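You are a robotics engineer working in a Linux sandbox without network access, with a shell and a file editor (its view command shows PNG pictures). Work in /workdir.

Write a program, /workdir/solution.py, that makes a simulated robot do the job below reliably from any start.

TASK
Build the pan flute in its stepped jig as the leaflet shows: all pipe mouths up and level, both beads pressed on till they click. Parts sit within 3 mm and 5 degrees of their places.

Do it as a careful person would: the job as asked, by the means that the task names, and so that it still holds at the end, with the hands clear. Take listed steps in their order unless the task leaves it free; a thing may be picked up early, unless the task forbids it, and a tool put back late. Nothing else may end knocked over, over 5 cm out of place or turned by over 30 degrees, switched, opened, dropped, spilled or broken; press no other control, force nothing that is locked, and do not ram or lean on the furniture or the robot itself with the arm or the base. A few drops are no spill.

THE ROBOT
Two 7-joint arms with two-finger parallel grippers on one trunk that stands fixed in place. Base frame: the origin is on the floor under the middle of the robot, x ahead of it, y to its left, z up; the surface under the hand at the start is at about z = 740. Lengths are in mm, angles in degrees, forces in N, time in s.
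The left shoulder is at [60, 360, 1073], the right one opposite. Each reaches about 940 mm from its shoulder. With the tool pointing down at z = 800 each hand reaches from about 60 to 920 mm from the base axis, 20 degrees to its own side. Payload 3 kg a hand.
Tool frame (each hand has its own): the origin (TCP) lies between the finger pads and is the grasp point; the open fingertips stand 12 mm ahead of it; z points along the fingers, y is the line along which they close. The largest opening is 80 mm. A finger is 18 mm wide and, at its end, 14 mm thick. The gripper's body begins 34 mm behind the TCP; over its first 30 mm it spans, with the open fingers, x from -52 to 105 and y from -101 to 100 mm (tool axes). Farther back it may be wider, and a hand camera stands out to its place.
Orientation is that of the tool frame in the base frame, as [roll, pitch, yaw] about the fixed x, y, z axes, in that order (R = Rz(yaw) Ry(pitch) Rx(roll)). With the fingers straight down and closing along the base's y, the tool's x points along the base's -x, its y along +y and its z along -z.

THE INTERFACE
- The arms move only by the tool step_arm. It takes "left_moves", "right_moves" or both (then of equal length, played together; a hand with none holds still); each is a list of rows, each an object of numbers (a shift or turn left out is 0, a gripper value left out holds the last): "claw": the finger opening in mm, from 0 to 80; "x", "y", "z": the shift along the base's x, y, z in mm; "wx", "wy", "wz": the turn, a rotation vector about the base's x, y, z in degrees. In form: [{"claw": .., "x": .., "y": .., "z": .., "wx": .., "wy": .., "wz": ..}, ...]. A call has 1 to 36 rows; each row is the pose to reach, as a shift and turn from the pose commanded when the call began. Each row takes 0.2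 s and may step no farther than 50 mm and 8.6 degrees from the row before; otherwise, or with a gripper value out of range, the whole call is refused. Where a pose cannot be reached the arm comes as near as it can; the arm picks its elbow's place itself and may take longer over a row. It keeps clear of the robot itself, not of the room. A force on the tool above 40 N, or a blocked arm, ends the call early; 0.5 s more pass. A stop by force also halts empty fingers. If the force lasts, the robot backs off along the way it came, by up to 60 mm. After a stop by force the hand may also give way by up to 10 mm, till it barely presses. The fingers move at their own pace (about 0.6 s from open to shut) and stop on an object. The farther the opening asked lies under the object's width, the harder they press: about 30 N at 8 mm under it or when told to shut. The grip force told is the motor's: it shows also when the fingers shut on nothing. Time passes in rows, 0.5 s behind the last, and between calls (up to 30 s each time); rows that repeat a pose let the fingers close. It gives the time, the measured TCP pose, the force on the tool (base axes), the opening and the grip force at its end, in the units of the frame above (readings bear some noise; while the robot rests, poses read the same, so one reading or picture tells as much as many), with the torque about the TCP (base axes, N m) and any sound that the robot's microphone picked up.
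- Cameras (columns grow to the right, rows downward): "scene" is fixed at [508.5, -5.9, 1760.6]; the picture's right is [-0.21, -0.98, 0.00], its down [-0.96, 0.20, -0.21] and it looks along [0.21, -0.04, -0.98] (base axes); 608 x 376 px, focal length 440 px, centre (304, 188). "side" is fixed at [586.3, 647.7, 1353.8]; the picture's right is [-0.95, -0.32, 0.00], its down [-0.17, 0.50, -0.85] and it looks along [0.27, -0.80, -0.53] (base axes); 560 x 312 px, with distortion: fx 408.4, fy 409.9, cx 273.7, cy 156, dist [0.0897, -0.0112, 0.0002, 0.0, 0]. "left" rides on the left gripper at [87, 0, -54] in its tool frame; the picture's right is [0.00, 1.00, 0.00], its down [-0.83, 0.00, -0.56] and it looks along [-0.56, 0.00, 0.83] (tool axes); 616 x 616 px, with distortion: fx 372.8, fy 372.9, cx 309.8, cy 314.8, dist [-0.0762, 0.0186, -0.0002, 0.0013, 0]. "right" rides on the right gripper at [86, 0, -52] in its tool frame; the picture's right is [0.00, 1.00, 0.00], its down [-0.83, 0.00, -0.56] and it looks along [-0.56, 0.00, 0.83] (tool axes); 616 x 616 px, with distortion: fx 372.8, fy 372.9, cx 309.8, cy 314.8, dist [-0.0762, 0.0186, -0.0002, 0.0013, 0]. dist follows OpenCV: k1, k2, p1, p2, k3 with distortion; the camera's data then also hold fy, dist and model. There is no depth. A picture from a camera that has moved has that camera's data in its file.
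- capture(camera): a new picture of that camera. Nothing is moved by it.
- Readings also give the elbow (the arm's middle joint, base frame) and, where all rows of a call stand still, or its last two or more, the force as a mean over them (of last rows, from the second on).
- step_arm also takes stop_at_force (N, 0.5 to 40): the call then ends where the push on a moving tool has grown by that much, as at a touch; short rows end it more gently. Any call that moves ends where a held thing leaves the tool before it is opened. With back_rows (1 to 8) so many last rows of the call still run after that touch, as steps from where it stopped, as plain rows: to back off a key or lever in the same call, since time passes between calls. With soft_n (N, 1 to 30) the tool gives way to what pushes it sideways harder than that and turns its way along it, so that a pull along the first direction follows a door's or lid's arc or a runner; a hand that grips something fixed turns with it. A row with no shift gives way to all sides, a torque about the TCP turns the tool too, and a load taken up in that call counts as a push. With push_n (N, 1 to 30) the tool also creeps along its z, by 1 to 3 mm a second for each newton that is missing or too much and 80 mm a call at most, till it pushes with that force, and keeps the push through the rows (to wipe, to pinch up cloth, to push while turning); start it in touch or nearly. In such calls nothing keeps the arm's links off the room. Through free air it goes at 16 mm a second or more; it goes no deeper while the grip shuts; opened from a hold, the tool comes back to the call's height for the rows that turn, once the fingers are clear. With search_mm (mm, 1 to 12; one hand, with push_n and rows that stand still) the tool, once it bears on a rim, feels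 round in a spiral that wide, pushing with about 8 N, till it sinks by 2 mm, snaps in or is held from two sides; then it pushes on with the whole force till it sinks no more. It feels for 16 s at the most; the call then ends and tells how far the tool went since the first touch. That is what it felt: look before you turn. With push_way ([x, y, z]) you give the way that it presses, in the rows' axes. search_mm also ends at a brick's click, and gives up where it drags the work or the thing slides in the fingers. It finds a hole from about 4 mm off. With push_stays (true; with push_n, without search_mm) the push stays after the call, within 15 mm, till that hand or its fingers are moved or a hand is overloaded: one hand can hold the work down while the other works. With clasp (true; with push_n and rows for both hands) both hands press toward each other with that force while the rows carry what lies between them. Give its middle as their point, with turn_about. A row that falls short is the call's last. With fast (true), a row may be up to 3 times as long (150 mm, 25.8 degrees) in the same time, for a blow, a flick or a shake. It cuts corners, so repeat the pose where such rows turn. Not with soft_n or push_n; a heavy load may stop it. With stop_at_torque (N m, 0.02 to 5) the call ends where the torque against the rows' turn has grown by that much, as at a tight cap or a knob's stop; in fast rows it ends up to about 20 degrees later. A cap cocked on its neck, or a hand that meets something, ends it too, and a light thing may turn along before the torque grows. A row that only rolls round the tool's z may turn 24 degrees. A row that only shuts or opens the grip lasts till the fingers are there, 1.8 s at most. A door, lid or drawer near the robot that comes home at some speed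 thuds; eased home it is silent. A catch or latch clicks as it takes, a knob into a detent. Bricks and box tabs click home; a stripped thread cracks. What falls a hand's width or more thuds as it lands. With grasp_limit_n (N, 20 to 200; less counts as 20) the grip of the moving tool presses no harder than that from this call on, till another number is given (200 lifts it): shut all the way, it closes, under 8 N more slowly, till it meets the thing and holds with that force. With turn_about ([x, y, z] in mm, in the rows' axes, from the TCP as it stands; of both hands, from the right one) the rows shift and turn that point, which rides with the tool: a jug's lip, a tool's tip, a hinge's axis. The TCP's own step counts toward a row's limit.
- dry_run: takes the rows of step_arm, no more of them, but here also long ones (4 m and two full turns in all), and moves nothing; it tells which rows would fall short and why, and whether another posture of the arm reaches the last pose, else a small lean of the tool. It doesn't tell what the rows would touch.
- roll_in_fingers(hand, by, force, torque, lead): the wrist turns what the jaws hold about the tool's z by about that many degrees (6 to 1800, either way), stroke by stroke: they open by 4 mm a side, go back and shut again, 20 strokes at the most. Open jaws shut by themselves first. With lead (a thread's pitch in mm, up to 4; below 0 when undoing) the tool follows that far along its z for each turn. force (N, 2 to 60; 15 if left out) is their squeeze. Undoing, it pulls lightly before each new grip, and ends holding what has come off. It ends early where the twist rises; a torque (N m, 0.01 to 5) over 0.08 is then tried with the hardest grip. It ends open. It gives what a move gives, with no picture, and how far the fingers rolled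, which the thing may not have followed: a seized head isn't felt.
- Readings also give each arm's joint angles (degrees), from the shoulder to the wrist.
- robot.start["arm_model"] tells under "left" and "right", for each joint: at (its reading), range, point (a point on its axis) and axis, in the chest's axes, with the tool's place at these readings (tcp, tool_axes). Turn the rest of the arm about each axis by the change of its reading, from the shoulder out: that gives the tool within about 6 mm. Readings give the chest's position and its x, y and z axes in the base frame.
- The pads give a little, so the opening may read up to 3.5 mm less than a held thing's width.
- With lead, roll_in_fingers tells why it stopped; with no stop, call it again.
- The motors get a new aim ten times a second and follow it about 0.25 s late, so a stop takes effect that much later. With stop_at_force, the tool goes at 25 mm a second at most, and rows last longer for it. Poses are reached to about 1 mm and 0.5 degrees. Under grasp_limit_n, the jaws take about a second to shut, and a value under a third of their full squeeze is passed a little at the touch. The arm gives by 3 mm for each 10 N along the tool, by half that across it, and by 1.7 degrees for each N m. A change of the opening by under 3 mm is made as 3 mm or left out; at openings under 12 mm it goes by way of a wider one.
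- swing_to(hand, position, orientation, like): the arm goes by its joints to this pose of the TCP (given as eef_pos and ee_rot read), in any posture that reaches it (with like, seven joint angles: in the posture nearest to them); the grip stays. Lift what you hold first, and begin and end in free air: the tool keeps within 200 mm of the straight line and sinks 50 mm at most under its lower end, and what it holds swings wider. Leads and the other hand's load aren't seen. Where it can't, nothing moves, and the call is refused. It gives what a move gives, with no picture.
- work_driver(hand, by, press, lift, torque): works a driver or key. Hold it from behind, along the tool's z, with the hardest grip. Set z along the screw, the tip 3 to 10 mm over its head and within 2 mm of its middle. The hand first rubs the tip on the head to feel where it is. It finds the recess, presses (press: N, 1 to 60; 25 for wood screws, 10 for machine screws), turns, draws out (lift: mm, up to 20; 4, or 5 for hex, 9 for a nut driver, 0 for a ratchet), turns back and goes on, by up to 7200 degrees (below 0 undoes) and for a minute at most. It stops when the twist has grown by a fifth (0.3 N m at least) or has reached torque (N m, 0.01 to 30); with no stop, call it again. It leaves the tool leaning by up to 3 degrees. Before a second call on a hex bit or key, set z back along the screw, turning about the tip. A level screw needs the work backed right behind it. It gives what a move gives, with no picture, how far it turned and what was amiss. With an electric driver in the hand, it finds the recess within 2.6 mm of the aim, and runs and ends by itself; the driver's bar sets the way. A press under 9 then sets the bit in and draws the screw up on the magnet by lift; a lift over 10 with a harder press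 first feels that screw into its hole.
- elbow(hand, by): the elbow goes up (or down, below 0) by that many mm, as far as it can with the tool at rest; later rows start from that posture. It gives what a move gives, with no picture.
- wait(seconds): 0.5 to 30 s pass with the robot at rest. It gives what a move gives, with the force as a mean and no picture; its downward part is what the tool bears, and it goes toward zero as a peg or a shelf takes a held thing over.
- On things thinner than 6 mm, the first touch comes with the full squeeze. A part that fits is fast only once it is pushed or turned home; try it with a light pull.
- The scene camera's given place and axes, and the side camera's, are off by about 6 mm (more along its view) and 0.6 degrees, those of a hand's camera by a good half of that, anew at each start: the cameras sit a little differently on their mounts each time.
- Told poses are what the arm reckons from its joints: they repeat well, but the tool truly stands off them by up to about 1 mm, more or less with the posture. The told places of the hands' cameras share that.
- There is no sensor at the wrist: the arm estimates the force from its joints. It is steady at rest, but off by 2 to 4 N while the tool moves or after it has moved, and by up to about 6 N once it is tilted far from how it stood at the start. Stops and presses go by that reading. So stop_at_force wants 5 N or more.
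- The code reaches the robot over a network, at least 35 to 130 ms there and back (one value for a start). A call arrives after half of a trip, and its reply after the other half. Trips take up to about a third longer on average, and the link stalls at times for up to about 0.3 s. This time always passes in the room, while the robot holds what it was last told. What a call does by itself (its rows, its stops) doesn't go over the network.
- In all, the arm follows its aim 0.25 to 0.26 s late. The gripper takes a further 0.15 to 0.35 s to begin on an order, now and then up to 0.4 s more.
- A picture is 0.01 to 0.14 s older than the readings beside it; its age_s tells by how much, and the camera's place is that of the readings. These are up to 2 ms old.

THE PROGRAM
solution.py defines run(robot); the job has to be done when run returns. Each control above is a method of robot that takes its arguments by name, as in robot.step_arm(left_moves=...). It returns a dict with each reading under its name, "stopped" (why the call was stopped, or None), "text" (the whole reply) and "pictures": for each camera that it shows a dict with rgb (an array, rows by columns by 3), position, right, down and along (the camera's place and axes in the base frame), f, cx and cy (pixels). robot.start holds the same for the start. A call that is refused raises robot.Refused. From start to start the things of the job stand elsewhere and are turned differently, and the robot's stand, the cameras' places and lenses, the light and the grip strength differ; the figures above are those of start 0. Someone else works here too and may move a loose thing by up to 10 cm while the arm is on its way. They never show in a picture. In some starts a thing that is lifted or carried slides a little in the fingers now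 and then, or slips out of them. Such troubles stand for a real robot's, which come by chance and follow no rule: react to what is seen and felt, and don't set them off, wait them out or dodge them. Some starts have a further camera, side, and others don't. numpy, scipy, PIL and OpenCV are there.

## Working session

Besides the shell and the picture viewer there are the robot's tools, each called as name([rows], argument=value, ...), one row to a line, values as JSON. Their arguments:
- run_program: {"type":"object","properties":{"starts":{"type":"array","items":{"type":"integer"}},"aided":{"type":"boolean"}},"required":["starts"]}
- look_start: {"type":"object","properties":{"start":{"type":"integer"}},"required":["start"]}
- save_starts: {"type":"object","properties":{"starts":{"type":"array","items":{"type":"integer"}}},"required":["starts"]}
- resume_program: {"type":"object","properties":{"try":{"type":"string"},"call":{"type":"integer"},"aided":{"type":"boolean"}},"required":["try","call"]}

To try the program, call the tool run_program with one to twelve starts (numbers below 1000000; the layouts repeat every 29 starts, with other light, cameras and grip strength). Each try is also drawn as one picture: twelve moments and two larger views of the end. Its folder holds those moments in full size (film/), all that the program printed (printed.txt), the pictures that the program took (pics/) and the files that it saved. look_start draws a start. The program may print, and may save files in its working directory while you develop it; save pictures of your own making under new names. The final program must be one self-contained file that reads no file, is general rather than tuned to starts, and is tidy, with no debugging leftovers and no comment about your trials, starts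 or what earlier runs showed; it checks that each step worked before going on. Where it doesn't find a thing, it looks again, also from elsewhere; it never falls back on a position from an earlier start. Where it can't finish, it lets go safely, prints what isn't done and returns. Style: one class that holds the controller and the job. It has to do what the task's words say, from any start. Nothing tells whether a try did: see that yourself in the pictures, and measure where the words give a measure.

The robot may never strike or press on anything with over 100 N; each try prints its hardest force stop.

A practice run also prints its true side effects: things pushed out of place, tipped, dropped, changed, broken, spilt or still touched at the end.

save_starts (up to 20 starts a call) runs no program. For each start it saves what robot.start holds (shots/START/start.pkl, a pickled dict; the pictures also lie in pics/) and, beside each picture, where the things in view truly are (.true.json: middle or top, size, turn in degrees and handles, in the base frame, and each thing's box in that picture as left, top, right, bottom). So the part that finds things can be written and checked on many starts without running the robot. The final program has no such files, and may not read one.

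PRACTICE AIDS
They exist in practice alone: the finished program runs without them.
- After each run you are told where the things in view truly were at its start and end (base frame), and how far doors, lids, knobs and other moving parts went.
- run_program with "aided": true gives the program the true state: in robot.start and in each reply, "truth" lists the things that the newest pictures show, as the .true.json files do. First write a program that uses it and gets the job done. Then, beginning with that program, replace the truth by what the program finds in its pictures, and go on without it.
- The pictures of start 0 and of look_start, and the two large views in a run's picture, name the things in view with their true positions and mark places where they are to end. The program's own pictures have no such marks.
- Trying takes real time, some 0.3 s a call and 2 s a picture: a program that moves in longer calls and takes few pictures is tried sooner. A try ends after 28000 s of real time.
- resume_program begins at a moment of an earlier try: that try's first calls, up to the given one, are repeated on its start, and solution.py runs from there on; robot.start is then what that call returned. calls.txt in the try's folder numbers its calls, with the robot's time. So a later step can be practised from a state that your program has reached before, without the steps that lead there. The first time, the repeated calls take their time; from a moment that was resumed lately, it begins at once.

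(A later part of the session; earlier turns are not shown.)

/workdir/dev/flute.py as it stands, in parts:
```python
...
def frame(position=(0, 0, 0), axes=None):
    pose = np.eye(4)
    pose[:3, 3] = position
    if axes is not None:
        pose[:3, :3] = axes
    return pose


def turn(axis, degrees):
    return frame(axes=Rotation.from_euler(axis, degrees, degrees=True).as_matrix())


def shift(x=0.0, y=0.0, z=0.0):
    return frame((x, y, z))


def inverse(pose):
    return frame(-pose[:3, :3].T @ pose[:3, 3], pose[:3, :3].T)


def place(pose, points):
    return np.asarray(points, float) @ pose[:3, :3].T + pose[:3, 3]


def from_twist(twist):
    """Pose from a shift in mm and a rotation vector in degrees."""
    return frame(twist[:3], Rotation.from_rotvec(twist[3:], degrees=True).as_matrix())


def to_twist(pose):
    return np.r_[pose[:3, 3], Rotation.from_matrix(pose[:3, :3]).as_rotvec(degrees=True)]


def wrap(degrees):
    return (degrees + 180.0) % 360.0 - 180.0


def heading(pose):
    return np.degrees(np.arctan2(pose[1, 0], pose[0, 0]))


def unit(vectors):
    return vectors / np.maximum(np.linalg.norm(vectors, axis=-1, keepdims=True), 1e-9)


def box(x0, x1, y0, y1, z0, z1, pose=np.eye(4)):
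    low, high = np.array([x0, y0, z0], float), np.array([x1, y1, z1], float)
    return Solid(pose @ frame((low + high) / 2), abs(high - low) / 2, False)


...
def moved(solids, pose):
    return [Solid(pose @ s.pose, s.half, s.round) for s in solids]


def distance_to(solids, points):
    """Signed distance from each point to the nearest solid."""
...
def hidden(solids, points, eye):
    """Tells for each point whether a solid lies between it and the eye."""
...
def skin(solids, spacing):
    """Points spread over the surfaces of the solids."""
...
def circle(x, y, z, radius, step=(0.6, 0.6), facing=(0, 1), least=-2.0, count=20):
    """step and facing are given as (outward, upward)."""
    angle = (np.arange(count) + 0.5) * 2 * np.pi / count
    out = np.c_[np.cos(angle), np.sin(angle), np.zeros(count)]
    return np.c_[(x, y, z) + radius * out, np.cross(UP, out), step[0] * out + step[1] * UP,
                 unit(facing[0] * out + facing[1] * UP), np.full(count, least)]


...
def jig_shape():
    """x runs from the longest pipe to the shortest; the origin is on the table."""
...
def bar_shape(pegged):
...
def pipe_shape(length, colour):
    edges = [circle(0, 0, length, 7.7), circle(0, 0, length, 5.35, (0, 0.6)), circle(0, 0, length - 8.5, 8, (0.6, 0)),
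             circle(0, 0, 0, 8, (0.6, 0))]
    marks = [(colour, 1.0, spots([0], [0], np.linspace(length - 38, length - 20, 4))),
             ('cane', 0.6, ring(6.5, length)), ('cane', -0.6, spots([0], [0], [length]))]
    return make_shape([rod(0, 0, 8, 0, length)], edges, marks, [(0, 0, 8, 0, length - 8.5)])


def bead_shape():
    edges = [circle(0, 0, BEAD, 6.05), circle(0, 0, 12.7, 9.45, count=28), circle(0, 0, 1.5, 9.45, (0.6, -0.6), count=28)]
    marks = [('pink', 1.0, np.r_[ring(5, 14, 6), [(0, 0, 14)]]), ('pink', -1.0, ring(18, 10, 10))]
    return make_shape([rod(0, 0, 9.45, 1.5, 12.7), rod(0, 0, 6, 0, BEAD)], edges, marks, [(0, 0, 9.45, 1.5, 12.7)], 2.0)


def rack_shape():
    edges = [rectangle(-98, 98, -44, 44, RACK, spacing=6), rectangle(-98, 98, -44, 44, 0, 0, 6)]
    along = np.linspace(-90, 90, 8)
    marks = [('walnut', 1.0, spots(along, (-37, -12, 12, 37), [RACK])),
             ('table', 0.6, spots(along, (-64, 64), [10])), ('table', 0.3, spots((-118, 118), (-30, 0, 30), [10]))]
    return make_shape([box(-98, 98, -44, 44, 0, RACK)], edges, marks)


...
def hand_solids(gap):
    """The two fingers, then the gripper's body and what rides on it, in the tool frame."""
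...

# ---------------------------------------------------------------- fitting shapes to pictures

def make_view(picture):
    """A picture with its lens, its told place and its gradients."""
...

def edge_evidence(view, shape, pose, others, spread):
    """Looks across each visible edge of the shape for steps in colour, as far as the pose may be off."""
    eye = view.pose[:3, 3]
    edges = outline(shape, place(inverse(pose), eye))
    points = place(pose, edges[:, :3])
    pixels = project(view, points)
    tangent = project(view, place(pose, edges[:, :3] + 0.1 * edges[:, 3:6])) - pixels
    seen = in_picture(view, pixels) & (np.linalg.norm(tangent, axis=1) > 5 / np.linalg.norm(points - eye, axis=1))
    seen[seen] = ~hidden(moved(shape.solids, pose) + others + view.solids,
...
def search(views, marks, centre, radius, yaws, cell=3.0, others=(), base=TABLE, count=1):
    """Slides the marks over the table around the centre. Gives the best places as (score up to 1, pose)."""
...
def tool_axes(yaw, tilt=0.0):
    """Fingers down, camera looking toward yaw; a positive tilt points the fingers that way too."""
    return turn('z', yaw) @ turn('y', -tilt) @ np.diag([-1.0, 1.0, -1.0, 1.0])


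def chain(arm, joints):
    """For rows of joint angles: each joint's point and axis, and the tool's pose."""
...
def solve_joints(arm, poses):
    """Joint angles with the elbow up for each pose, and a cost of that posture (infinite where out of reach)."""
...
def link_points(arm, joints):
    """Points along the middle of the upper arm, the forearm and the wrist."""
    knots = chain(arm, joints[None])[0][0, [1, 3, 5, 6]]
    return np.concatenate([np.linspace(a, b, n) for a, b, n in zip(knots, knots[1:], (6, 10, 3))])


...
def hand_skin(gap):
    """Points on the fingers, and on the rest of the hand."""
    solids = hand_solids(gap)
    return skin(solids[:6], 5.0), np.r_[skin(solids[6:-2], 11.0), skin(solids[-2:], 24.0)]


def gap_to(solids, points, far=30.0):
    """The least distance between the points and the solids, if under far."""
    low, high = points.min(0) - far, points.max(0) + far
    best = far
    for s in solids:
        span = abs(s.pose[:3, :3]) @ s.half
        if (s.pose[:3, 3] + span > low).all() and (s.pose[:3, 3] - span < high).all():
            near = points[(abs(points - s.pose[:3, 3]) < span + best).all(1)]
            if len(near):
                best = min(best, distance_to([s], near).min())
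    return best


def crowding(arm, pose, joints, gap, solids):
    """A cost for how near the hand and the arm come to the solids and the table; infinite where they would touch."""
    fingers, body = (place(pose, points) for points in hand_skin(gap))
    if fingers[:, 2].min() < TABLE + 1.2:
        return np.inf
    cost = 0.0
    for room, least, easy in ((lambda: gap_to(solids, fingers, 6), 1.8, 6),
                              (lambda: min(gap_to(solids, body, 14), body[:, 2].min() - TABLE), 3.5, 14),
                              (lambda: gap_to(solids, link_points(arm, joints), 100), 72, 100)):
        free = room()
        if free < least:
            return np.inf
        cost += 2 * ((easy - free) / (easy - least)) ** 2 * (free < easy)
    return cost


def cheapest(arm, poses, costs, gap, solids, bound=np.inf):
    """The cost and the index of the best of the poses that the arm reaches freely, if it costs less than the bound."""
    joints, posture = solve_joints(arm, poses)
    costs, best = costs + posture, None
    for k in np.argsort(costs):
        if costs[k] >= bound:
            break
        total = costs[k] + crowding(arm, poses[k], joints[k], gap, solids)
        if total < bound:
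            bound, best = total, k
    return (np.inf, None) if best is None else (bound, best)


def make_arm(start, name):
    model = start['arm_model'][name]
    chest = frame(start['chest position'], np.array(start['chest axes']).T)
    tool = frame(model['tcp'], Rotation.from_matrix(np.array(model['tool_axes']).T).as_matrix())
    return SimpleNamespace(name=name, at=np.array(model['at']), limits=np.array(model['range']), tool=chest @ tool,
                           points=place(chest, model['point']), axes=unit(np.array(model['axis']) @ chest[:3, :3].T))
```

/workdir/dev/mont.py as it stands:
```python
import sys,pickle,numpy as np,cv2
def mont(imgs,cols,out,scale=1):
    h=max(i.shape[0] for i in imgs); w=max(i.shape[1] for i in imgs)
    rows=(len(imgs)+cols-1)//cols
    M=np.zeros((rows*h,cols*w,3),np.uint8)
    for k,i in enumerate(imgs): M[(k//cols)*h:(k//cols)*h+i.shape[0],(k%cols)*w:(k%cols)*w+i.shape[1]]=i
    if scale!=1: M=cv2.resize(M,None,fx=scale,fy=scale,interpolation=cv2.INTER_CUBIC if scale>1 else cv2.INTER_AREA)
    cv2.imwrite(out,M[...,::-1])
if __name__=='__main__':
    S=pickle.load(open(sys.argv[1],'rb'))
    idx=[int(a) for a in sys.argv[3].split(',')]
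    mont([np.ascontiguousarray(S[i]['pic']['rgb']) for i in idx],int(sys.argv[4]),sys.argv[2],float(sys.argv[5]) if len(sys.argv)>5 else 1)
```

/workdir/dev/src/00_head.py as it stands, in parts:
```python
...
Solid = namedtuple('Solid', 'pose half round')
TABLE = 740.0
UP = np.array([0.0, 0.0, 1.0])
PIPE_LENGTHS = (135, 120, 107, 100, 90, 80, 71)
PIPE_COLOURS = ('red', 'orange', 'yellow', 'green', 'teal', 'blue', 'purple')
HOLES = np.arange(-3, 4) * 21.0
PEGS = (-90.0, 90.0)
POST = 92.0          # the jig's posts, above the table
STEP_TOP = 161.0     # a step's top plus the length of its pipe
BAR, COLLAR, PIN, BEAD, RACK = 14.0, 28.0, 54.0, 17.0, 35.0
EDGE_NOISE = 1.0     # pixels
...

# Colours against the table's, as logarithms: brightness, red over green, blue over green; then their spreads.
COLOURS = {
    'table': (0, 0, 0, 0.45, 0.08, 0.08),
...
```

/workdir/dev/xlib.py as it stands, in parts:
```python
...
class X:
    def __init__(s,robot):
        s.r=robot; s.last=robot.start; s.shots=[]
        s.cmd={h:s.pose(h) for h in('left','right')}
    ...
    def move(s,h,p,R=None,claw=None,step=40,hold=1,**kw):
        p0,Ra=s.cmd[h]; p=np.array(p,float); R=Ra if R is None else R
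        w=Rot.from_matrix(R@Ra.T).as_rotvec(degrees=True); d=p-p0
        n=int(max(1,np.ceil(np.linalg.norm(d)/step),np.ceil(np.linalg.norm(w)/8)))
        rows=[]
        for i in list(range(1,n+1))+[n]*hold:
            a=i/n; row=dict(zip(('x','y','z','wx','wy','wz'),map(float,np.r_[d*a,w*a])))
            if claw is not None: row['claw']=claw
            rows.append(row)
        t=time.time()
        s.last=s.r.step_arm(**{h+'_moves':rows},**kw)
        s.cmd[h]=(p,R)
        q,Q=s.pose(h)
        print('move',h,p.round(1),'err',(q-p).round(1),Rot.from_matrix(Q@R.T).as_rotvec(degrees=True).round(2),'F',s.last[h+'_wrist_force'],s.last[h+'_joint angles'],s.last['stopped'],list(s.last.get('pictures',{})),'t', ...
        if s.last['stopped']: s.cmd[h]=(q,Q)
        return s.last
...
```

```bash
cd /workdir; python - <<'E'
p='dev/src/50_arm.py'; s=open(p).read()
a=s.index('def gap_to'); b=s.index('def crowding')
s=s[:a]+'''def gap_to(solids, points, far=30.0):
    """The least distance between the points and the solids, if under far."""
    if not solids:
        return far
    poses = np.array([s.pose for s in solids])
    spans = (abs(poses[:, :3, :3]) @ np.array([s.half for s in solids])[..., None])[..., 0]
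    apart = np.maximum(poses[:, :3, 3] - spans - points.max(0), points.min(0) - poses[:, :3, 3] - spans).max(1)
    for k in np.argsort(apart):
        if apart[k] >= far:
            break
        near = points[(abs(points - poses[k, :3, 3]) < spans[k] + max(far, 0)).all(1)]
        if len(near):
            far = min(far, distance_to(solids[k:k + 1], near).min())
    return far


'''+s[b:]
a=s.index('def cheapest'); b=s.index('def make_arm')
s=s[:a]+'''def cheapest(arm, poses, costs, gap, solids, rise=0.0, bound=np.inf):
    """The cost and the index of the best pose that the arm reaches freely and can rise from, if under the bound."""
    joints, posture = solve_joints(arm, np.r_[poses, shift(z=rise) @ poses] if rise else poses)
    costs, best = costs + posture.reshape(-1, len(poses)).max(0), None
    for k in np.argsort(costs):
        if costs[k] >= bound:
            break
        total = costs[k] + crowding(arm, poses[k], joints[k], gap, solids)
        if total < bound:
            bound, best = total, k
    return (np.inf, None) if best is None else (bound, best)


def stroke(arm, start, end, speed):
    """Rows of joint angles that ease from one posture to another."""
    share = np.linspace(0, 1, 40)
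    poses = chain(arm, start + share[:, None] * (end - start))[2]
    turned = np.degrees(Rotation.from_matrix(poses[1:, :3, :3] @ poses[:-1, :3, :3].transpose(0, 2, 1)).magnitude())
    effort = np.r_[0, np.cumsum(np.maximum(np.linalg.norm(np.diff(poses[:, :3, 3], axis=0), axis=1) / speed, turned / 8))]
    count = int(effort[-1]) + 3
    pace = np.minimum(np.minimum(np.arange(1, count + 1), np.arange(count, 0, -1)), 3)
    return start + np.interp(np.cumsum(pace) / pace.sum() * effort[-1], effort, share)[:, None] * (end - start)


def route(arm, start, goal, points, solids, speed):
    """Tool poses from the posture start to the goal that keep the points (tool frame) clear, or None."""
    def room(pose, joints):
        world = place(pose, points)
        return min(gap_to(solids, world), world[:, 2].min() - TABLE, gap_to(solids, link_points(arm, joints), 100) - 68)

    def raised(pose, height):
        back = unit((arm.points[0] - pose[:3, 3]) * (1, 1, 0))
        poses = [frame(k * back + max(height - pose[2, 3], 0) * UP) @ pose for k in range(0, 240, 30)]
        joints, costs = solve_joints(arm, poses)
        return joints[np.argmin(costs + np.arange(len(poses)))]

    here, end = chain(arm, start[None])[2][0], solve_joints(arm, goal)[0][0]
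    ends = [(here, room(here, start)), (goal, room(goal, end))]
    best, best_margin = None, -np.inf
    for lift in (None, 0, 40, 90, 150, 220, 300):
        vias = [] if lift is None else [raised(pose, max(here[2, 3], goal[2, 3]) + lift) for pose in (here, goal)]
        knots = [start] + vias + [end]
        path = np.concatenate([stroke(arm, a, b, speed) for a, b in zip(knots, knots[1:]) if abs(a - b).max() > 0.05] + [[end]])
        fine = np.linspace(np.r_[[start], path[:-1]], path, 4)[1:].reshape(-1, 7)
        margin = np.inf
        for pose, joints in zip(chain(arm, fine)[2], fine):
            wanted = min([25] + [free + 0.2 * np.linalg.norm(pose[:3, 3] - at[:3, 3]) for at, free in ends])
            free = room(pose, joints)
            margin = min(margin, free - wanted if free > min(3, wanted - 1.5) else -np.inf)
            if margin <= best_margin:
                break
        if margin > best_margin:
            best, best_margin = path, margin
        if best_margin > -2.5:
            break
    return None if best is None else chain(arm, best)[2]


'''+s[b:]
s=s.replace('''    return SimpleNamespace(name=name, at=np.array(model['at']), limits=np.array(model['range']), tool=chest @ tool,
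                           points=place(chest, model['point']), axes=unit(np.array(model['axis']) @ chest[:3, :3].T))''','''    return SimpleNamespace(name=name, at=np.array(model['at']), limits=np.array(model['range']), tool=chest @ tool,
                           points=place(chest, model['point']), axes=unit(np.array(model['axis']) @ chest[:3, :3].T),
                           mount=np.eye(4), calibrated=False, parked=False, held=None, grip=None)''')
open(p,'w').write(s)
E
cat > dev/src/60_parts.py <<'E'
# ---------------------------------------------------------------- the parts and how they are held

def make_thing(name, shape, yaws, base=0.0, **more):
    return SimpleNamespace(name=name, shape=shape, yaws=yaws, base=base, pose=None, **more)


def tip_depth(tilt):
    """How far the fingertips reach below the tool's origin."""
    return 12 * np.cos(np.radians(tilt)) + 9 * abs(np.sin(np.radians(tilt)))


def make_parts():
    """The parts in the leaflet's order. seat: the place in the jig; entry: the height over it where the part is free;
    turns: the turns that leave it the same; grips: costs and tool poses in the part's frame."""
    half_turns = np.array([np.eye(4), turn('z', 180)])
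    any_turns = np.array([turn('z', angle) for angle in range(0, 360, 10)])

    def part(name, kind, shape, seat, entry, width, grips, **more):
        turns, yaws = (half_turns, range(0, 180, 2)) if kind == 'bar' else (any_turns, [0])
        return make_thing(name, shape, yaws, kind=kind, seat=seat, entry=entry, width=width, turns=turns, done=False,
                          grips=sorted(grips, key=lambda grip: grip[0]), **more)

    bar_grips = [(abs(tilt) / 15 + (x / 35) ** 2, shift(x, 0, tip_depth(tilt) + 2) @ tool_axes(0, tilt))
                 for tilt in TILTS for x in (0, -21, 21, -42, 42, -58, 58)]
    bead_grips = [(abs(tilt) / 15, shift(z=tip_depth(tilt) + 3) @ tool_axes(0, tilt)) for tilt in TILTS]
    parts = [part('pegged bar', 'bar', bar_shape(True), shift(z=POST), 16, 28, bar_grips)]
    for x, length, colour in zip(HOLES, PIPE_LENGTHS, PIPE_COLOURS):
        grips = [(abs(tilt) / 15 + (16 - depth) / 5, shift(z=length - depth) @ tool_axes(0, tilt))
                 for tilt in TILTS for depth in (16, 9, 3)]
        parts.append(part(f'{colour} pipe', 'pipe', pipe_shape(length, colour), shift(x, 0, MOUTH - length),
                          POST + BAR + 10 - MOUTH + length, 16, grips, base=5.0))
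    parts.append(part('upper bar', 'bar', bar_shape(False), shift(z=POST + COLLAR), MOUTH + 10 - POST - COLLAR, 28, bar_grips))
    return parts + [part(f'{order} bead', 'bead', bead_shape(), shift(x, 0, POST + COLLAR + BAR), 22, 19, bead_grips)
                    for order, x in zip(('first', 'second'), PEGS)]


def solve_mount(sightings, jig, jig_spread):
    """The hand camera's true place against its told one, and the jig's pose, from several sightings of the jig."""
    floor = np.diag(np.array([0.4, 0.4, 0.4, 0.08, 0.08, 0.08]) ** 2)
    weights = [np.linalg.cholesky(np.linalg.inv(np.linalg.inv(s.information + 1e-3 * np.eye(6)) + floor)).T for s in sightings]

    def misses(x):
        mount, pose = from_twist(x[:6]), jig @ from_twist(x[6:])
        return np.concatenate([w @ to_twist(inverse(pose) @ s.told @ mount @ s.seen) for s, w in zip(sightings, weights)]
                              + [x[:6] / (4, 4, 5, 0.4, 0.4, 0.4), x[6:] / jig_spread])

    x = least_squares(misses, np.zeros(12), loss='soft_l1', f_scale=2.5).x
    return from_twist(x[:6]), jig @ from_twist(x[6:])


def upright(pose, height):
    return shift(pose[0, 3], pose[1, 3], height) @ turn('z', heading(pose))


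E
cat > dev/src/70_job.py <<'E'
class FluteBuilder:
    """Drives the two arms and builds the flute. A step that goes wrong raises RuntimeError."""

    def __init__(self, robot):
        self.robot, self.readings = robot, robot.start
        self.arms = [make_arm(robot.start, name) for name in ('left', 'right')]
        for arm in self.arms:
            arm.camera = inverse(self.pose(arm)) @ make_view(robot.start['pictures'][arm.name]).pose
        self.jig = make_thing('jig', jig_shape(), range(0, 360, 3))
        self.rack = make_thing('rack', rack_shape(), range(0, 180, 3))
        self.parts, self.leaflets = make_parts(), []
        self.unseen = [box(250, 1400, -900, 900, TABLE, TABLE + 280)]

    # ------------------------------------------------------------ moving

    def pose(self, arm):
        angles = self.readings[f'{arm.name}_ee_rot']
        return frame(self.readings[f'{arm.name}_eef_pos'], Rotation.from_euler('xyz', angles, degrees=True).as_matrix())

    def gap(self, arm):
        return self.readings[f'{arm.name}_finger_gap']

    def solids(self, *without):
        """The solids of all things whose place is known, but for those named and those in a hand."""
        skip = list(without) + [arm.held for arm in self.arms]
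        return [s for thing in [self.jig, self.rack] + self.leaflets + self.parts
                if thing.pose is not None and not any(thing is other for other in skip)
                for s in moved(thing.shape.solids, thing.pose)]

    def play(self, arm, poses, claw=None, **options):
        """Runs the tool through the poses, one a row. Tells why it stopped early, if it did."""
        for first in range(0, len(poses), 36):
            here, rows = self.pose(arm), []
            for pose in poses[first:first + 36]:
                twist = np.r_[pose[:3, 3] - here[:3, 3], to_twist(pose @ inverse(here))[3:]]
                rows.append(dict(zip(('x', 'y', 'z', 'wx', 'wy', 'wz'), twist.tolist())))
            if claw is not None:
                rows[0]['claw'] = float(claw)
            self.readings = self.robot.step_arm(**{f'{arm.name}_moves': rows}, **options)
            if self.readings['stopped']:
                return self.readings['stopped']
        return None

    def glide(self, arm, goal, speed=20.0, **options):
        """Moves the tool on a straight line, by speed mm a row."""
        here = self.pose(arm)
        twist = to_twist(inverse(here) @ goal)
        count = int(max(np.linalg.norm(twist[:3]) / speed, np.linalg.norm(twist[3:]) / 4)) + 1
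        return self.play(arm, [here @ from_twist(twist * (k + 1) / count) for k in range(count)], **options)

    def rise(self, arm, height, **options):
        return self.glide(arm, shift(z=height) @ self.pose(arm), **options)

    def set_gap(self, arm, gap):
        return self.play(arm, [self.pose(arm)] * 3, claw=gap)

    def travel(self, arm, goal, claw=None):
        """Takes the hand to the goal on a way that is clear of all known things."""
        for other in self.arms:
            if other is not arm and not other.parked and self.unseen is not None and arm.parked:
                self.park(other)
        arm.parked = False
        points = list(hand_skin(round(max(self.gap(arm), claw or 0))))
        if arm.held:
            points.append(place(arm.grip, skin(arm.held.shape.solids, 5.0)))
        start = np.array(self.readings[f'{arm.name}_joint angles'])
        path = route(arm, start, goal, np.concatenate(points), self.solids() + self.unseen, 36 if arm.held else 46)
        if path is None:
            raise RuntimeError('no clear way for the hand')
        error = self.pose(arm)[:3, 3] - chain(arm, start[None])[2][0, :3, 3]
        path[:, :3, 3] += np.linspace(1, 0, len(path))[:, None] * error
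        stopped = self.play(arm, path, claw)
        if stopped:
            raise RuntimeError(stopped)
        if self.readings[f'{arm.name}_elbow'][2] < chain(arm, solve_joints(arm, goal)[0])[0][0, 3, 2] - 40:
            self.readings = self.robot.elbow(hand=arm.name, by=300)
        miss = to_twist(inverse(self.pose(arm)) @ goal)
        if np.linalg.norm(miss[:3]) > 6 or np.linalg.norm(miss[3:]) > 2:
            raise RuntimeError('the hand fell short')

    def park(self, arm):
        side = np.sign(arm.points[0][1])
        self.travel(arm, shift(400, side * 500, 1190) @ tool_axes(side * 20))
        arm.parked = True

    def aim(self, arm, point, distance, yaw, tilt, without=()):
        """Points the hand's camera at the point, from as near to the wanted side as it can."""
        eye = place(arm.camera, (0, 0, distance))
        options = [(y, t) for y in range(-180, 180, 15) for t in range(-40, 31, 10)]
        poses = np.array([frame(point) @ tool_axes(y, t) @ frame(-eye) for y, t in options])
        screens = self.solids(*without)
        costs = [abs(wrap(y - yaw)) / 20 + abs(t - tilt) / 12
                 + 15 * hidden(screens, np.array([point]), (pose @ arm.camera)[:3, 3])[0] for (y, t), pose in zip(options, poses)]
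        _, best = cheapest(arm, poses, np.array(costs), 80, self.solids() + self.unseen)
        if best is None:
            return False
        self.travel(arm, poses[best])
        return True

    # ------------------------------------------------------------ seeing

    def look(self, arm):
        view = make_view(self.robot.capture(camera=arm.name)['pictures'][arm.name])
        view.told, view.pose = view.pose, view.pose @ arm.mount
        view.solids = moved([Solid(s.pose, s.half + 1, s.round) for s in hand_solids(self.gap(arm))[:7]], self.pose(arm))
        return view

    def bearing(self, arm, point):
        way = point - arm.points[0]
        return np.degrees(np.arctan2(way[1], way[0]))

    def find_jig(self):
        for arm in self.arms:
            self.park(arm)
        view = make_view(self.robot.capture(camera='scene')['pictures']['scene'])
        _, self.jig.pose = search([view], self.jig.shape.marks, (650, 0), 400, self.jig.yaws, 4.0)[0]

    def calibrate(self, arm):
        """Looks at the jig from several sides to learn how the camera sits on the hand. Gives the views."""
        views, sightings, first = [], [], not any(a.calibrated for a in self.arms)
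        known = self.jig.pose
        for yaw, tilt, distance in CALIBRATION_VIEWS:
            middle = place(self.jig.pose, (0, 0, 50))
            if not self.aim(arm, middle, distance, self.bearing(arm, middle) + yaw, tilt, [self.jig]):
                continue
            views.append(self.look(arm))
            guesses = [self.jig.pose]
            if first and not sightings:
                guess = search(views[-1:], self.jig.shape.marks, middle, 60, self.jig.yaws)[0][1]
                guesses = [guess, guess @ turn('z', 180)]
            found = max((fit(views[-1:], self.jig.shape, guess, (5, 5, 5, 0.5, 0.5, 1.5), self.solids(self.jig))
                         for guess in guesses), key=lambda f: f.support)
            if found.support > 0.5 and found.count > 100:
                sightings.append(SimpleNamespace(told=views[-1].told, seen=inverse(views[-1].pose) @ found.pose,
                                                 information=found.information))
                spread = (30, 30, 0.4, 0.05, 0.05, 5) if first else (0.7, 0.7, 0.4, 0.05, 0.05, 0.1)
                arm.mount, self.jig.pose = solve_mount(sightings, upright(found.pose, TABLE) if first else known, spread)
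        if len(sightings) < 3:
            raise RuntimeError('the jig is not in sight')
        for view in views:
            view.pose = view.told @ arm.mount
        arm.calibrated = True
        return views

    def build(self):
        self.find_jig()
        arm = min(self.arms, key=lambda a: np.linalg.norm(a.points[0] - self.jig.pose[:3, 3]))
        self.views = self.calibrate(arm)


def run(robot):
    FluteBuilder(robot).build()
E
python - <<'E'
p='/workdir/dev/src/00_head.py'; s=open(p).read()
s=s.replace("BAR, COLLAR,","MOUTH = 155.0        # the mouths of the seated pipes, above the table\nBAR, COLLAR,")
s=s.replace("\n# Colours against","TILTS = (0, -10, 10, -20, 20, -30, 30, -40, -48)\nCALIBRATION_VIEWS = ((0, -20, 400), (70, 0, 400), (-70, 0, 400), (0, 20, 480), (0, -30, 320))   # yaw, tilt, distance\n\n# Colours against")
open(p,'w').write(s)
E
cat > dev/hook.py <<'E'
"""Development logging, wrapped round the clean program."""
import pickle, time, os, functools, traceback, numpy as np, cv2
def install(G):
    B=G['FluteBuilder']; LOG=[]; t0=time.time(); VIEWS=[]; G['VIEWS']=VIEWS
    f=open('log.txt','a')
    def log(*a):
        print(f'[{time.time()-t0:5.0f}]',*a,file=f,flush=True)
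    G['log']=log
    tw=lambda T:np.array2string(G['to_twist'](T),precision=2,suppress_small=True,max_line_width=200)
    G['tw']=tw
    play=B.play
    def play2(self,arm,poses,claw=None,**o):
        r=play(self,arm,poses,claw,**o); R=self.readings; h=arm.name; p=self.pose(arm); g=poses[-1]
        e=np.r_[p[:3,3]-g[:3,3],G['to_twist'](p@G['inverse'](g))[3:]]
        txt=R['text'].split('clock')[0].strip().replace('\n',' ')
        extra={k:v for k,v in R.items() if not k.startswith(('left_','right_','chest')) and k not in('text','stopped','pictures','clock','truth')}
        log(f'  play {h[0]} n={len(poses)} claw={claw} {o or ""} t={R["clock"]} at',p[:3,3].round(1),'err',e.round(1),'F',R[h+'_wrist_force'],'gap',R[h+'_finger_gap'],R[h+'_finger_force'],'q',np.round(R[h+'_joint angles']).astype(int),txt[:300],extra or '')
        return r
    B.play=play2
    look=B.look
    def look2(self,arm):
        v=look(self,arm); v.id=len(VIEWS)
        VIEWS.append(dict(rgb=v.rgb.astype(np.uint8),told=v.told,pose=v.pose,focal=v.focal,centre=v.centre,dist=v.dist,arm=arm.name,tool=self.pose(arm),gap=self.gap(arm),held=arm.held and arm.held.name,grip=arm.grip,
            things={t.name:t.pose for t in [self.jig,self.rack]+self.parts}))
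        log(f'  look #{v.id} cam drift',tw(G['inverse'](self.pose(arm)@arm.camera)@v.told)); return v
    B.look=look2
    fit=G['fit']
    def fit2(views,shape,guess,spread,others=(),pivot=np.eye(4)):
        t=time.time(); r=fit(views,shape,guess,spread,others,pivot)
        name=getattr(shape,'name','?')
        log(f'    fit {name} {[getattr(v,"id","s") for v in views]} sup {r.support:.2f} n {r.count} at',r.pose[:3,3].round(1),round(G['heading'](r.pose),1),'d',tw(G['inverse'](guess@pivot)@r.pose@pivot),f'{time.time()-t:.1f}s')
        for v in views:
            if hasattr(v,'id') and r.count:
                e=G['edge_evidence'](v,shape,r.pose,pivot,list(others),np.zeros(6))
                if e is not None: VIEWS[v.id].setdefault('fits',[]).append((name,r.pose,r.support,e.pixels.astype(np.float32),(e.strength*(abs(e.offset)<1.2)).max(1)>.15))
        return r
    G['fit']=fit2
    def show(a):
        if hasattr(a,'name'): return a.name
        if isinstance(a,np.ndarray): return str((a[:3,3] if a.shape==(4,4) else a).round(1)) if a.size<=16 else '[..]'
        if isinstance(a,(list,tuple)): return '['+','.join(show(x) for x in a[:8])+']'
        if hasattr(a,'id'): return f'#{a.id}'
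        return str(a)[:60]
    skip=('play','look','pose','gap','solids','bearing','glide','rise','set_gap','__init__')
    for n,m in list(vars(B).items()):
        if callable(m) and n not in skip and not isinstance(m,staticmethod):
            def w(self,*a,_m=m,_n=n,**k):
                log(_n,*[show(x) for x in a]); t=time.time()
                try: r=_m(self,*a,**k)
                except RuntimeError as e: log(_n,'RAISED',e); raise
                if r is not None: log(_n,'->',show(r),f'{time.time()-t:.1f}s')
                return r
            setattr(B,n,w)
    def run(robot):
        b=B(robot)
        for t in [b.jig,b.rack]+b.parts: t.shape.name=t.name
        try: b.build()
        except Exception: traceback.print_exc(); log(traceback.format_exc())
        for a in b.arms: log('mount',a.name,tw(a.mount))
        log('jig',tw(b.jig.pose)); print('real',round(time.time()-t0),'clock',b.readings['clock'])
        pickle.dump(dict(views=VIEWS,mount={a.name:a.mount for a in b.arms},jig=b.jig.pose),open('views.pkl','wb'))
    return run
E
cat > dev/build.sh <<'E'
cd /workdir; cat dev/src/[0-9]*.py > dev/flute.py
cat dev/flute.py > solution.py
if [ "$1" != final ]; then cat >> solution.py <<'F'


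import sys; sys.path.insert(0, '/workdir/dev'); import hook
def run(robot):
    hook.install(globals())(robot)
F
fi
python -c "import ast;ast.parse(open('/workdir/solution.py').read())"
E
sh dev/build.sh; df -h /workdir | tail -1
```

```text
/dev/vda        252G  1.6G   80G   2% /
```

```bash
cd /workdir; python - <<'E'
p='dev/src/70_job.py'; s=open(p).read()
s=s.replace('''        for other in self.arms:
            if other is not arm and not other.parked and self.unseen is not None and arm.parked:
                self.park(other)
''','')
open(p,'w').write(s)
E
sh dev/build.sh
```

```text
(no output)
```

run_program(starts=[9,7])

```text
start 9: the program ran to its end; ended at 21 s after 11 calls; force stops 0; side effects: none; picture: runs/006_start9/film.png
truly, at the start (base frame, mm): pegged flute bar middle [716.0, -251.0, 767.0], turned -177.0 degrees; upper flute bar middle [769.0, -332.0, 747.0], turned 10.0 degrees; flute pipe middle [785.0, 98.0, 812.0], turned -90.0 degrees; flute pipe middle [635.0, 98.0, 805.0], turned -90.0 degrees; flute pipe middle [760.0, 142.0, 798.0], turned -90.0 degrees; flute pipe middle [660.0, 142.0, 795.0], turned -90.0 degrees; flute pipe middle [735.0, 98.0, 790.0], turned -90.0 degrees; flute pipe middle [685.0, 98.0, 785.0], turned -90.0 degrees; flute pipe middle [710.0, 142.0, 780.0], turned -90.0 degrees; locking bead middle [652.0, -18.0, 749.0], turned 108.0 degrees; locking bead middle [655.0, -64.0, 749.0], turned 93.0 degrees; teal gift box left front ear middle [613.0, 336.0, 741.0], turned to -0.0 degrees (shut 90.0, open 0.0); teal gift box inner wall middle [715.0, 278.0, 741.0], turned to -0.0 degrees (shut 90.0, open 0.0); teal gift box wall top middle [715.0, 307.0, 741.0], turned to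 -0.0 degrees (shut 90.0, open 0.0); teal gift box left side middle [613.0, 433.0, 741.0], turned to -0.0 degrees (shut 90.0, open 0.0); teal gift box front wall middle [715.0, 336.0, 741.0], turned to -0.0 degrees (shut 90.0, open 0.0)
truly, at the end (base frame, mm): pegged flute bar middle [716.0, -251.0, 767.0], turned -177.0 degrees; upper flute bar middle [769.0, -332.0, 747.0], turned 10.0 degrees; flute pipe middle [785.0, 98.0, 812.0], turned -90.0 degrees; flute pipe middle [635.0, 98.0, 805.0], turned -90.0 degrees; flute pipe middle [760.0, 142.0, 798.0], turned -90.0 degrees; flute pipe middle [660.0, 142.0, 795.0], turned -90.0 degrees; flute pipe middle [735.0, 98.0, 790.0], turned -90.0 degrees; flute pipe middle [685.0, 98.0, 785.0], turned -90.0 degrees; flute pipe middle [710.0, 142.0, 780.0], turned -90.0 degrees; locking bead middle [652.0, -18.0, 749.0], turned 108.0 degrees; locking bead middle [655.0, -64.0, 749.0], turned 93.0 degrees
truly, parts that move: teal gift box left front ear turns from 90 (shut) to 0 (open) degrees: -0 at the start, -0 to -0 on the way, -0 at the end; teal gift box inner wall turns from 90 (shut) to 0 (open) degrees: -0 at the start, -0 to -0 on the way, -0 at the end; teal gift box wall top turns from 90 (shut) to 0 (open) degrees: -0 at the start, -0 to -0 on the way, -0 at the end; teal gift box left side turns from 90 (shut) to 0 (open) degrees: -0 at the start, -0 to -0 on the way, -0 at the end; teal gift box front wall turns from 90 (shut) to 0 (open) degrees: -0 at the start, -0 to -0 on the way, -0 at the end
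real 22 clock 21.0

start 7: the program ran to its end; ended at 21 s after 11 calls; force stops 0; side effects: none; picture: runs/006_start7/film.png
truly, at the start (base frame, mm): pegged flute bar middle [439.0, 153.0, 767.0], turned 12.0 degrees; upper flute bar middle [267.0, 129.0, 747.0], turned -84.0 degrees; flute pipe middle [698.0, 15.0, 812.0], turned 180.0 degrees; flute pipe middle [698.0, 165.0, 805.0], turned 180.0 degrees; flute pipe middle [742.0, 40.0, 798.0], turned 180.0 degrees; flute pipe middle [742.0, 140.0, 795.0], turned 180.0 degrees; flute pipe middle [698.0, 65.0, 790.0], turned 180.0 degrees; flute pipe middle [698.0, 115.0, 785.0], turned 180.0 degrees; flute pipe middle [742.0, 90.0, 780.0], turned 180.0 degrees; locking bead middle [534.0, -72.0, 749.0], turned -53.0 degrees; locking bead middle [657.0, -91.0, 749.0], turned -168.0 degrees; leaflet middle [600.0, -258.0, 873.0], turned -170.0 degrees; teal gift box inner wall middle [879.0, 85.0, 741.0], turned to -0.0 degrees (shut 90.0, open 0.0)
truly, at the end (base frame, mm): pegged flute bar middle [439.0, 153.0, 767.0], turned 12.0 degrees; upper flute bar middle [267.0, 129.0, 747.0], turned -84.0 degrees; flute pipe middle [698.0, 15.0, 812.0], turned 180.0 degrees; flute pipe middle [698.0, 165.0, 805.0], turned 180.0 degrees; flute pipe middle [742.0, 40.0, 798.0], turned 180.0 degrees; flute pipe middle [742.0, 140.0, 795.0], turned 180.0 degrees; flute pipe middle [698.0, 65.0, 790.0], turned 180.0 degrees; flute pipe middle [698.0, 115.0, 785.0], turned 180.0 degrees; flute pipe middle [742.0, 90.0, 780.0], turned 180.0 degrees; locking bead middle [534.0, -72.0, 749.0], turned -53.0 degrees; locking bead middle [657.0, -91.0, 749.0], turned -168.0 degrees
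truly, parts that move: teal gift box inner wall turns from 90 (shut) to 0 (open) degrees: -0 at the start, -0 to -0 on the way, -0 at the end
real 21 clock 21.1
```

```bash
cd /workdir; cat > dev/show.py <<'E'
import sys,pickle,numpy as np,cv2
sys.path.insert(0,'/workdir/dev')
from mont import mont
def draw(v,k,sc=1,fits=True):
    im=cv2.resize(v['rgb'],None,fx=sc,fy=sc,interpolation=cv2.INTER_CUBIC) if sc!=1 else v['rgb'].copy()
    last={}
    for f in v.get('fits',[]): last[f[0]]=f
    for name,pose,sup,px,ok in (last.values() if fits else []):
        for p,g in zip(px,ok): cv2.circle(im,tuple(int(a) for a in ((p+.5)*sc-.5)*16),11,(0,255,0) if g else (255,0,0),-1,cv2.LINE_AA,4)
    cv2.putText(im,f"#{k} {v['arm'][0]}",(5,22),0,.7,(0,255,255),2)
    return im
if __name__=='__main__':
    D=pickle.load(open(f'/workdir/runs/{sys.argv[1]}/views.pkl','rb'))['views']
    idx=[]
    for a in sys.argv[2].split(','):
        idx+= list(range(int(a.split('-')[0]),min(int(a.split('-')[1])+1,len(D)))) if '-' in a else [int(a)]
    sc=float(sys.argv[4]) if len(sys.argv)>4 else 1
    mont([draw(D[i],i,max(sc,1),len(sys.argv)<6) for i in idx],int(sys.argv[3]),'/workdir/v/m.png',min(sc,1))
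E
cut -c1-230 runs/006_start9/log.txt runs/006_start7/log.txt; python dev/show.py 006_start9 0-4 3; cp v/m.png v/m1.png;  python dev/show.py 006_start7 0-4 3 0.8
```

```text
[    0] build
[    0] find_jig
[    0] park left
[    0] travel left [ 400.  500. 1190.]
[    2]   play l n=10 claw=None  t=2.7 at [ 399.7  500.3 1189.9] err [-0.3  0.3 -0.1  0.  -0.1 -0.2] F [0.4, -2.7, -1.4] gap 80.0 0.0 q [-10 -36 -10 134  -6  81   3]  {"left joints allow a turn about the tool's z of": [270.0, -180
[    2] park right
[    2] travel right [ 400. -500. 1190.]
[    4]   play r n=11 claw=None  t=5.5 at [ 400.  -500.3 1190.1] err [-0.  -0.3  0.1  0.1 -0.1  0.1] F [0.9, 2.0, 1.8] gap 80.0 0.1 q [ -7 -36 -12 134  -7  81   4]  {"right joints allow a turn about the tool's z of": [180.0, -270.
[    5] calibrate right
[    5] aim right [778. -92. 790.] 400 20.467502360868398 -20 [jig]
[    5] travel right [ 691.8 -113.  1087.2]
[    8]   play r n=15 claw=None  t=9.5 at [ 692.  -112.9 1086.8] err [ 0.2  0.1 -0.4 -0.1  0.4 -0.3] F [-1.6, 0.8, 2.3] gap 80.0 0.1 q [15 32  8 69 -3 89  8]  {"right joints allow a turn about the tool's z of": [120.0, -230.0]}
[    8] aim -> True 3.0s
[    9]   look #0 cam drift [-0.33 -0.64 -0.11 -0.07  0.1   0.02]
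[    9]     fit jig [0] sup 0.89 n 467 at [762.5 -83.  735.7] -90.3 d [-3.03  2.55 -4.31 -0.05  0.08 -0.32] 0.1s
[   10]     fit jig [0] sup 0.59 n 467 at [762.6 -83.  735.9] 89.7 d [ 3.02 -2.63 -4.14 -0.03 -0.14 -0.32] 0.0s
[   10] aim right [762.3 -83.5 790. ] 400 91.48996144972152 0 [jig]
[   10] travel right [ 760.2 -222.4 1067.2]
[   12]   play r n=13 claw=None  t=13.1 at [ 760.3 -222.2 1067.8] err [ 0.1  0.2  0.6  0.2 -0.1  0.1] F [1.1, 1.8, 1.5] gap 80.0 0.1 q [ -1  32  16  75  -9  74 -74]  {"right joints allow a turn about the tool's z of": [200.0, -140
[   12] aim -> True 2.7s
[   13]   look #1 cam drift [ 0.65 -1.81 -0.94  0.    0.02 -0.01]
[   13]     fit jig [1] sup 0.90 n 486 at [760.4 -88.2 740.1] -90.3 d [ 4.74 -1.84  0.13 -0.26 -0.07  0.03] 0.1s
[   13] aim right [764.4 -86.8 790. ] 400 -48.8042960207202 0 [jig]
[   13] travel right [ 667.6   12.9 1067.2]
[   17]   play r n=20 claw=None  t=17.9 at [ 667.5   12.6 1067. ] err [-0.1 -0.3 -0.2 -0.2  0.1 -0. ] F [-0.4, -0.9, 2.5] gap 80.0 0.1 q [31 31  1 75 -1 74 77]  {"right joints allow a turn about the tool's z of": [50.0, -300.0]}
[   17] aim -> True 3.6s
[   18]   look #2 cam drift [ 0.7   0.39  0.39  0.01  0.06 -0.03]
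[   18]     fit jig [2] sup 0.91 n 474 at [764.4 -87.3 739.4] -90.4 d [ 0.5   0.07 -0.54 -0.08 -0.27 -0.07] 0.0s
[   18] aim right [764.3 -86.9 790. ] 480 21.194910399399078 20 [jig]
[   18] travel right [ 483.4 -159.8 1049.8]
[   20]   play r n=11 claw=None  t=21.0 at [ 483.1 -159.8 1049.2] err [-0.3  0.  -0.6  0.3 -0.  -0.1] F [2.0, 0.1, 3.0] gap 80.0 0.1 q [ 24 -20   1 150  -6  30  16]  {"right joints allow a turn about the tool's z of": [150.0, -260
[   20] aim -> True 2.4s
[   22]   look #3 cam drift [ 0.28 -0.17 -0.08  0.02 -0.01 -0.06]
[   22]     fit jig [3] sup 0.90 n 458 at [763.  -87.9 739.8] -90.8 d [ 1.03 -1.34 -0.15 -0.08 -0.3  -0.5 ] 0.0s
[   22] aim right [764.3 -86.9 789.8] 320 21.191373802097186 -30 [jig]
[   22] aim -> False 0.0s
[   22] calibrate -> [#0,#1,#2,#3] 16.7s
[   22] mount left [0. 0. 0. 0. 0. 0.]
[   22] mount right [-3.43  1.93 -3.41 -0.08 -0.08 -0.02]
[   22] jig [764.28 -86.94 739.79  -0.02   0.   -90.34]
[    0] build
[    0] find_jig
[    0] park left
[    0] travel left [ 400.  500. 1190.]
[    2]   play l n=11 claw=None  t=2.9 at [ 399.8  500.3 1189.8] err [-0.2  0.3 -0.2  0.1 -0.1 -0.2] F [2.1, 0.3, -1.6] gap 80.0 0.0 q [ -9 -36 -10 134  -6  81   4]  {"left joints allow a turn about the tool's z of": [270.0, -180.
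[    2] park right
[    2] travel right [ 400. -500. 1190.]
[    4]   play r n=12 claw=None  t=5.9 at [ 399.  -500.5 1189.8] err [-1.  -0.5 -0.2  0.1 -0.   0.1] F [1.1, 2.0, 2.0] gap 80.0 0.1 q [ -4 -36 -14 134  -8  81   6]  {"right joints allow a turn about the tool's z of": [180.0, -270.
[    5] calibrate left
[    5] aim left [518.  48. 790.] 400 -34.27845773599783 -20 [jig]
[    6] travel left [ 487.5   66.5 1097.9]
[    8]   play l n=14 claw=None  t=9.7 at [ 487.2   66.4 1098.3] err [-0.3 -0.1  0.4  0.1  0.   0.6] F [1.1, 0.2, -1.9] gap 80.0 0.0 q [ 18   7  17 104   0  90   6]  {"left joints allow a turn about the tool's z of": [210.0, -110.
[    8] aim -> True 2.9s
[    9]   look #0 cam drift [ 0.48  0.46 -0.08  0.09  0.    0.04]
[    9]     fit jig [0] sup 0.86 n 489 at [514.1  36.7 736.8] 179.8 d [-5.05  2.25 -3.17 -0.29 -0.44 -0.24] 0.1s
[   10]     fit jig [0] sup 0.51 n 490 at [514.2  36.7 736.6] -0.2 d [ 5.24 -2.28 -3.43  0.31  0.4  -0.24] 0.0s
[   10] aim left [516.7  35.  790. ] 400 34.54687000315876 0 [jig]
[   10] travel left [ 396.1  -33.8 1067.1]
[   12]   play l n=11 claw=None  t=12.8 at [ 395.7  -34.1 1066.9] err [-0.4 -0.3 -0.2  0.2 -0.1 -0.2] F [3.1, -0.1, -0.7] gap 80.0 0.1 q [ 25  -5  24 125   2  60  78]  {"left joints allow a turn about the tool's z of": [280.0, -40
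[   12] aim -> True 2.3s
[   13]   look #1 cam drift [ 0.32  0.14  0.09  0.03 -0.07  0.04]
[   13]     fit jig [1] sup 0.87 n 472 at [516.3  36.2 739.3] 179.8 d [ 0.4  -1.2  -0.7  -0.2   0.18 -0.02] 0.1s
[   13] aim left [515.6  34.6 790. ] 400 -105.55180911876398 0 [jig]
[   13] travel left [ 552.2  168.5 1067.1]
[   17]   play l n=20 claw=None  t=17.6 at [ 552.9  168.8 1067.5] err [0.7 0.3 0.4 0.2 0.3 0.1] F [1.6, 0.4, -1.9] gap 80.0 0.1 q [ 16  -3   5 122   0  61 -84]  {"left joints allow a turn about the tool's z of": [120.0, -200.0]}
[   17] aim -> True 3.5s
[   17]   look #2 cam drift [0.94 0.35 0.18 0.1  0.   0.06]
[   17]     fit jig [2] sup 0.91 n 457 at [515.9  34.  739.4] 179.8 d [-0.3   0.58 -0.54 -0.09  0.05 -0.04] 0.0s
[   17] aim left [515.6  34.3 790. ] 480 -35.5769677307402 20 [jig]
[   18] travel left [ 356.7  126.9 1133.3]
[   20]   play l n=13 claw=None  t=21.1 at [ 356.3  127.5 1132.9] err [-0.4  0.6 -0.4 -0.1 -0.   0.1] F [1.5, 0.0, -0.6] gap 80.0 0.2 q [ 15 -35  19 141  11  73  -2]  {"left joints allow a turn about the tool's z of": [270.0, -170
[   20] aim -> True 2.7s
[   21]   look #3 cam drift [ 0.41  0.92  0.45  0.1  -0.    0.08]
[   21]     fit jig [3] sup 0.86 n 476 at [516.1  33.7 739.8] 179.9 d [-0.48  0.6  -0.17  0.21  0.12  0.06] 0.0s
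[   21] aim left [515.6  34.3 790. ] 320 -35.577661610552326 -30 [jig]
[   21] aim -> False 0.1s
[   21] calibrate -> [#0,#1,#2,#3] 15.8s
[   21] mount left [-1.21  0.89 -3.46 -0.26 -0.02 -0.1 ]
[   21] mount right [0. 0. 0. 0. 0. 0.]
[   21] jig [515.62  34.26 740.04  -0.    -0.01 179.87]
```

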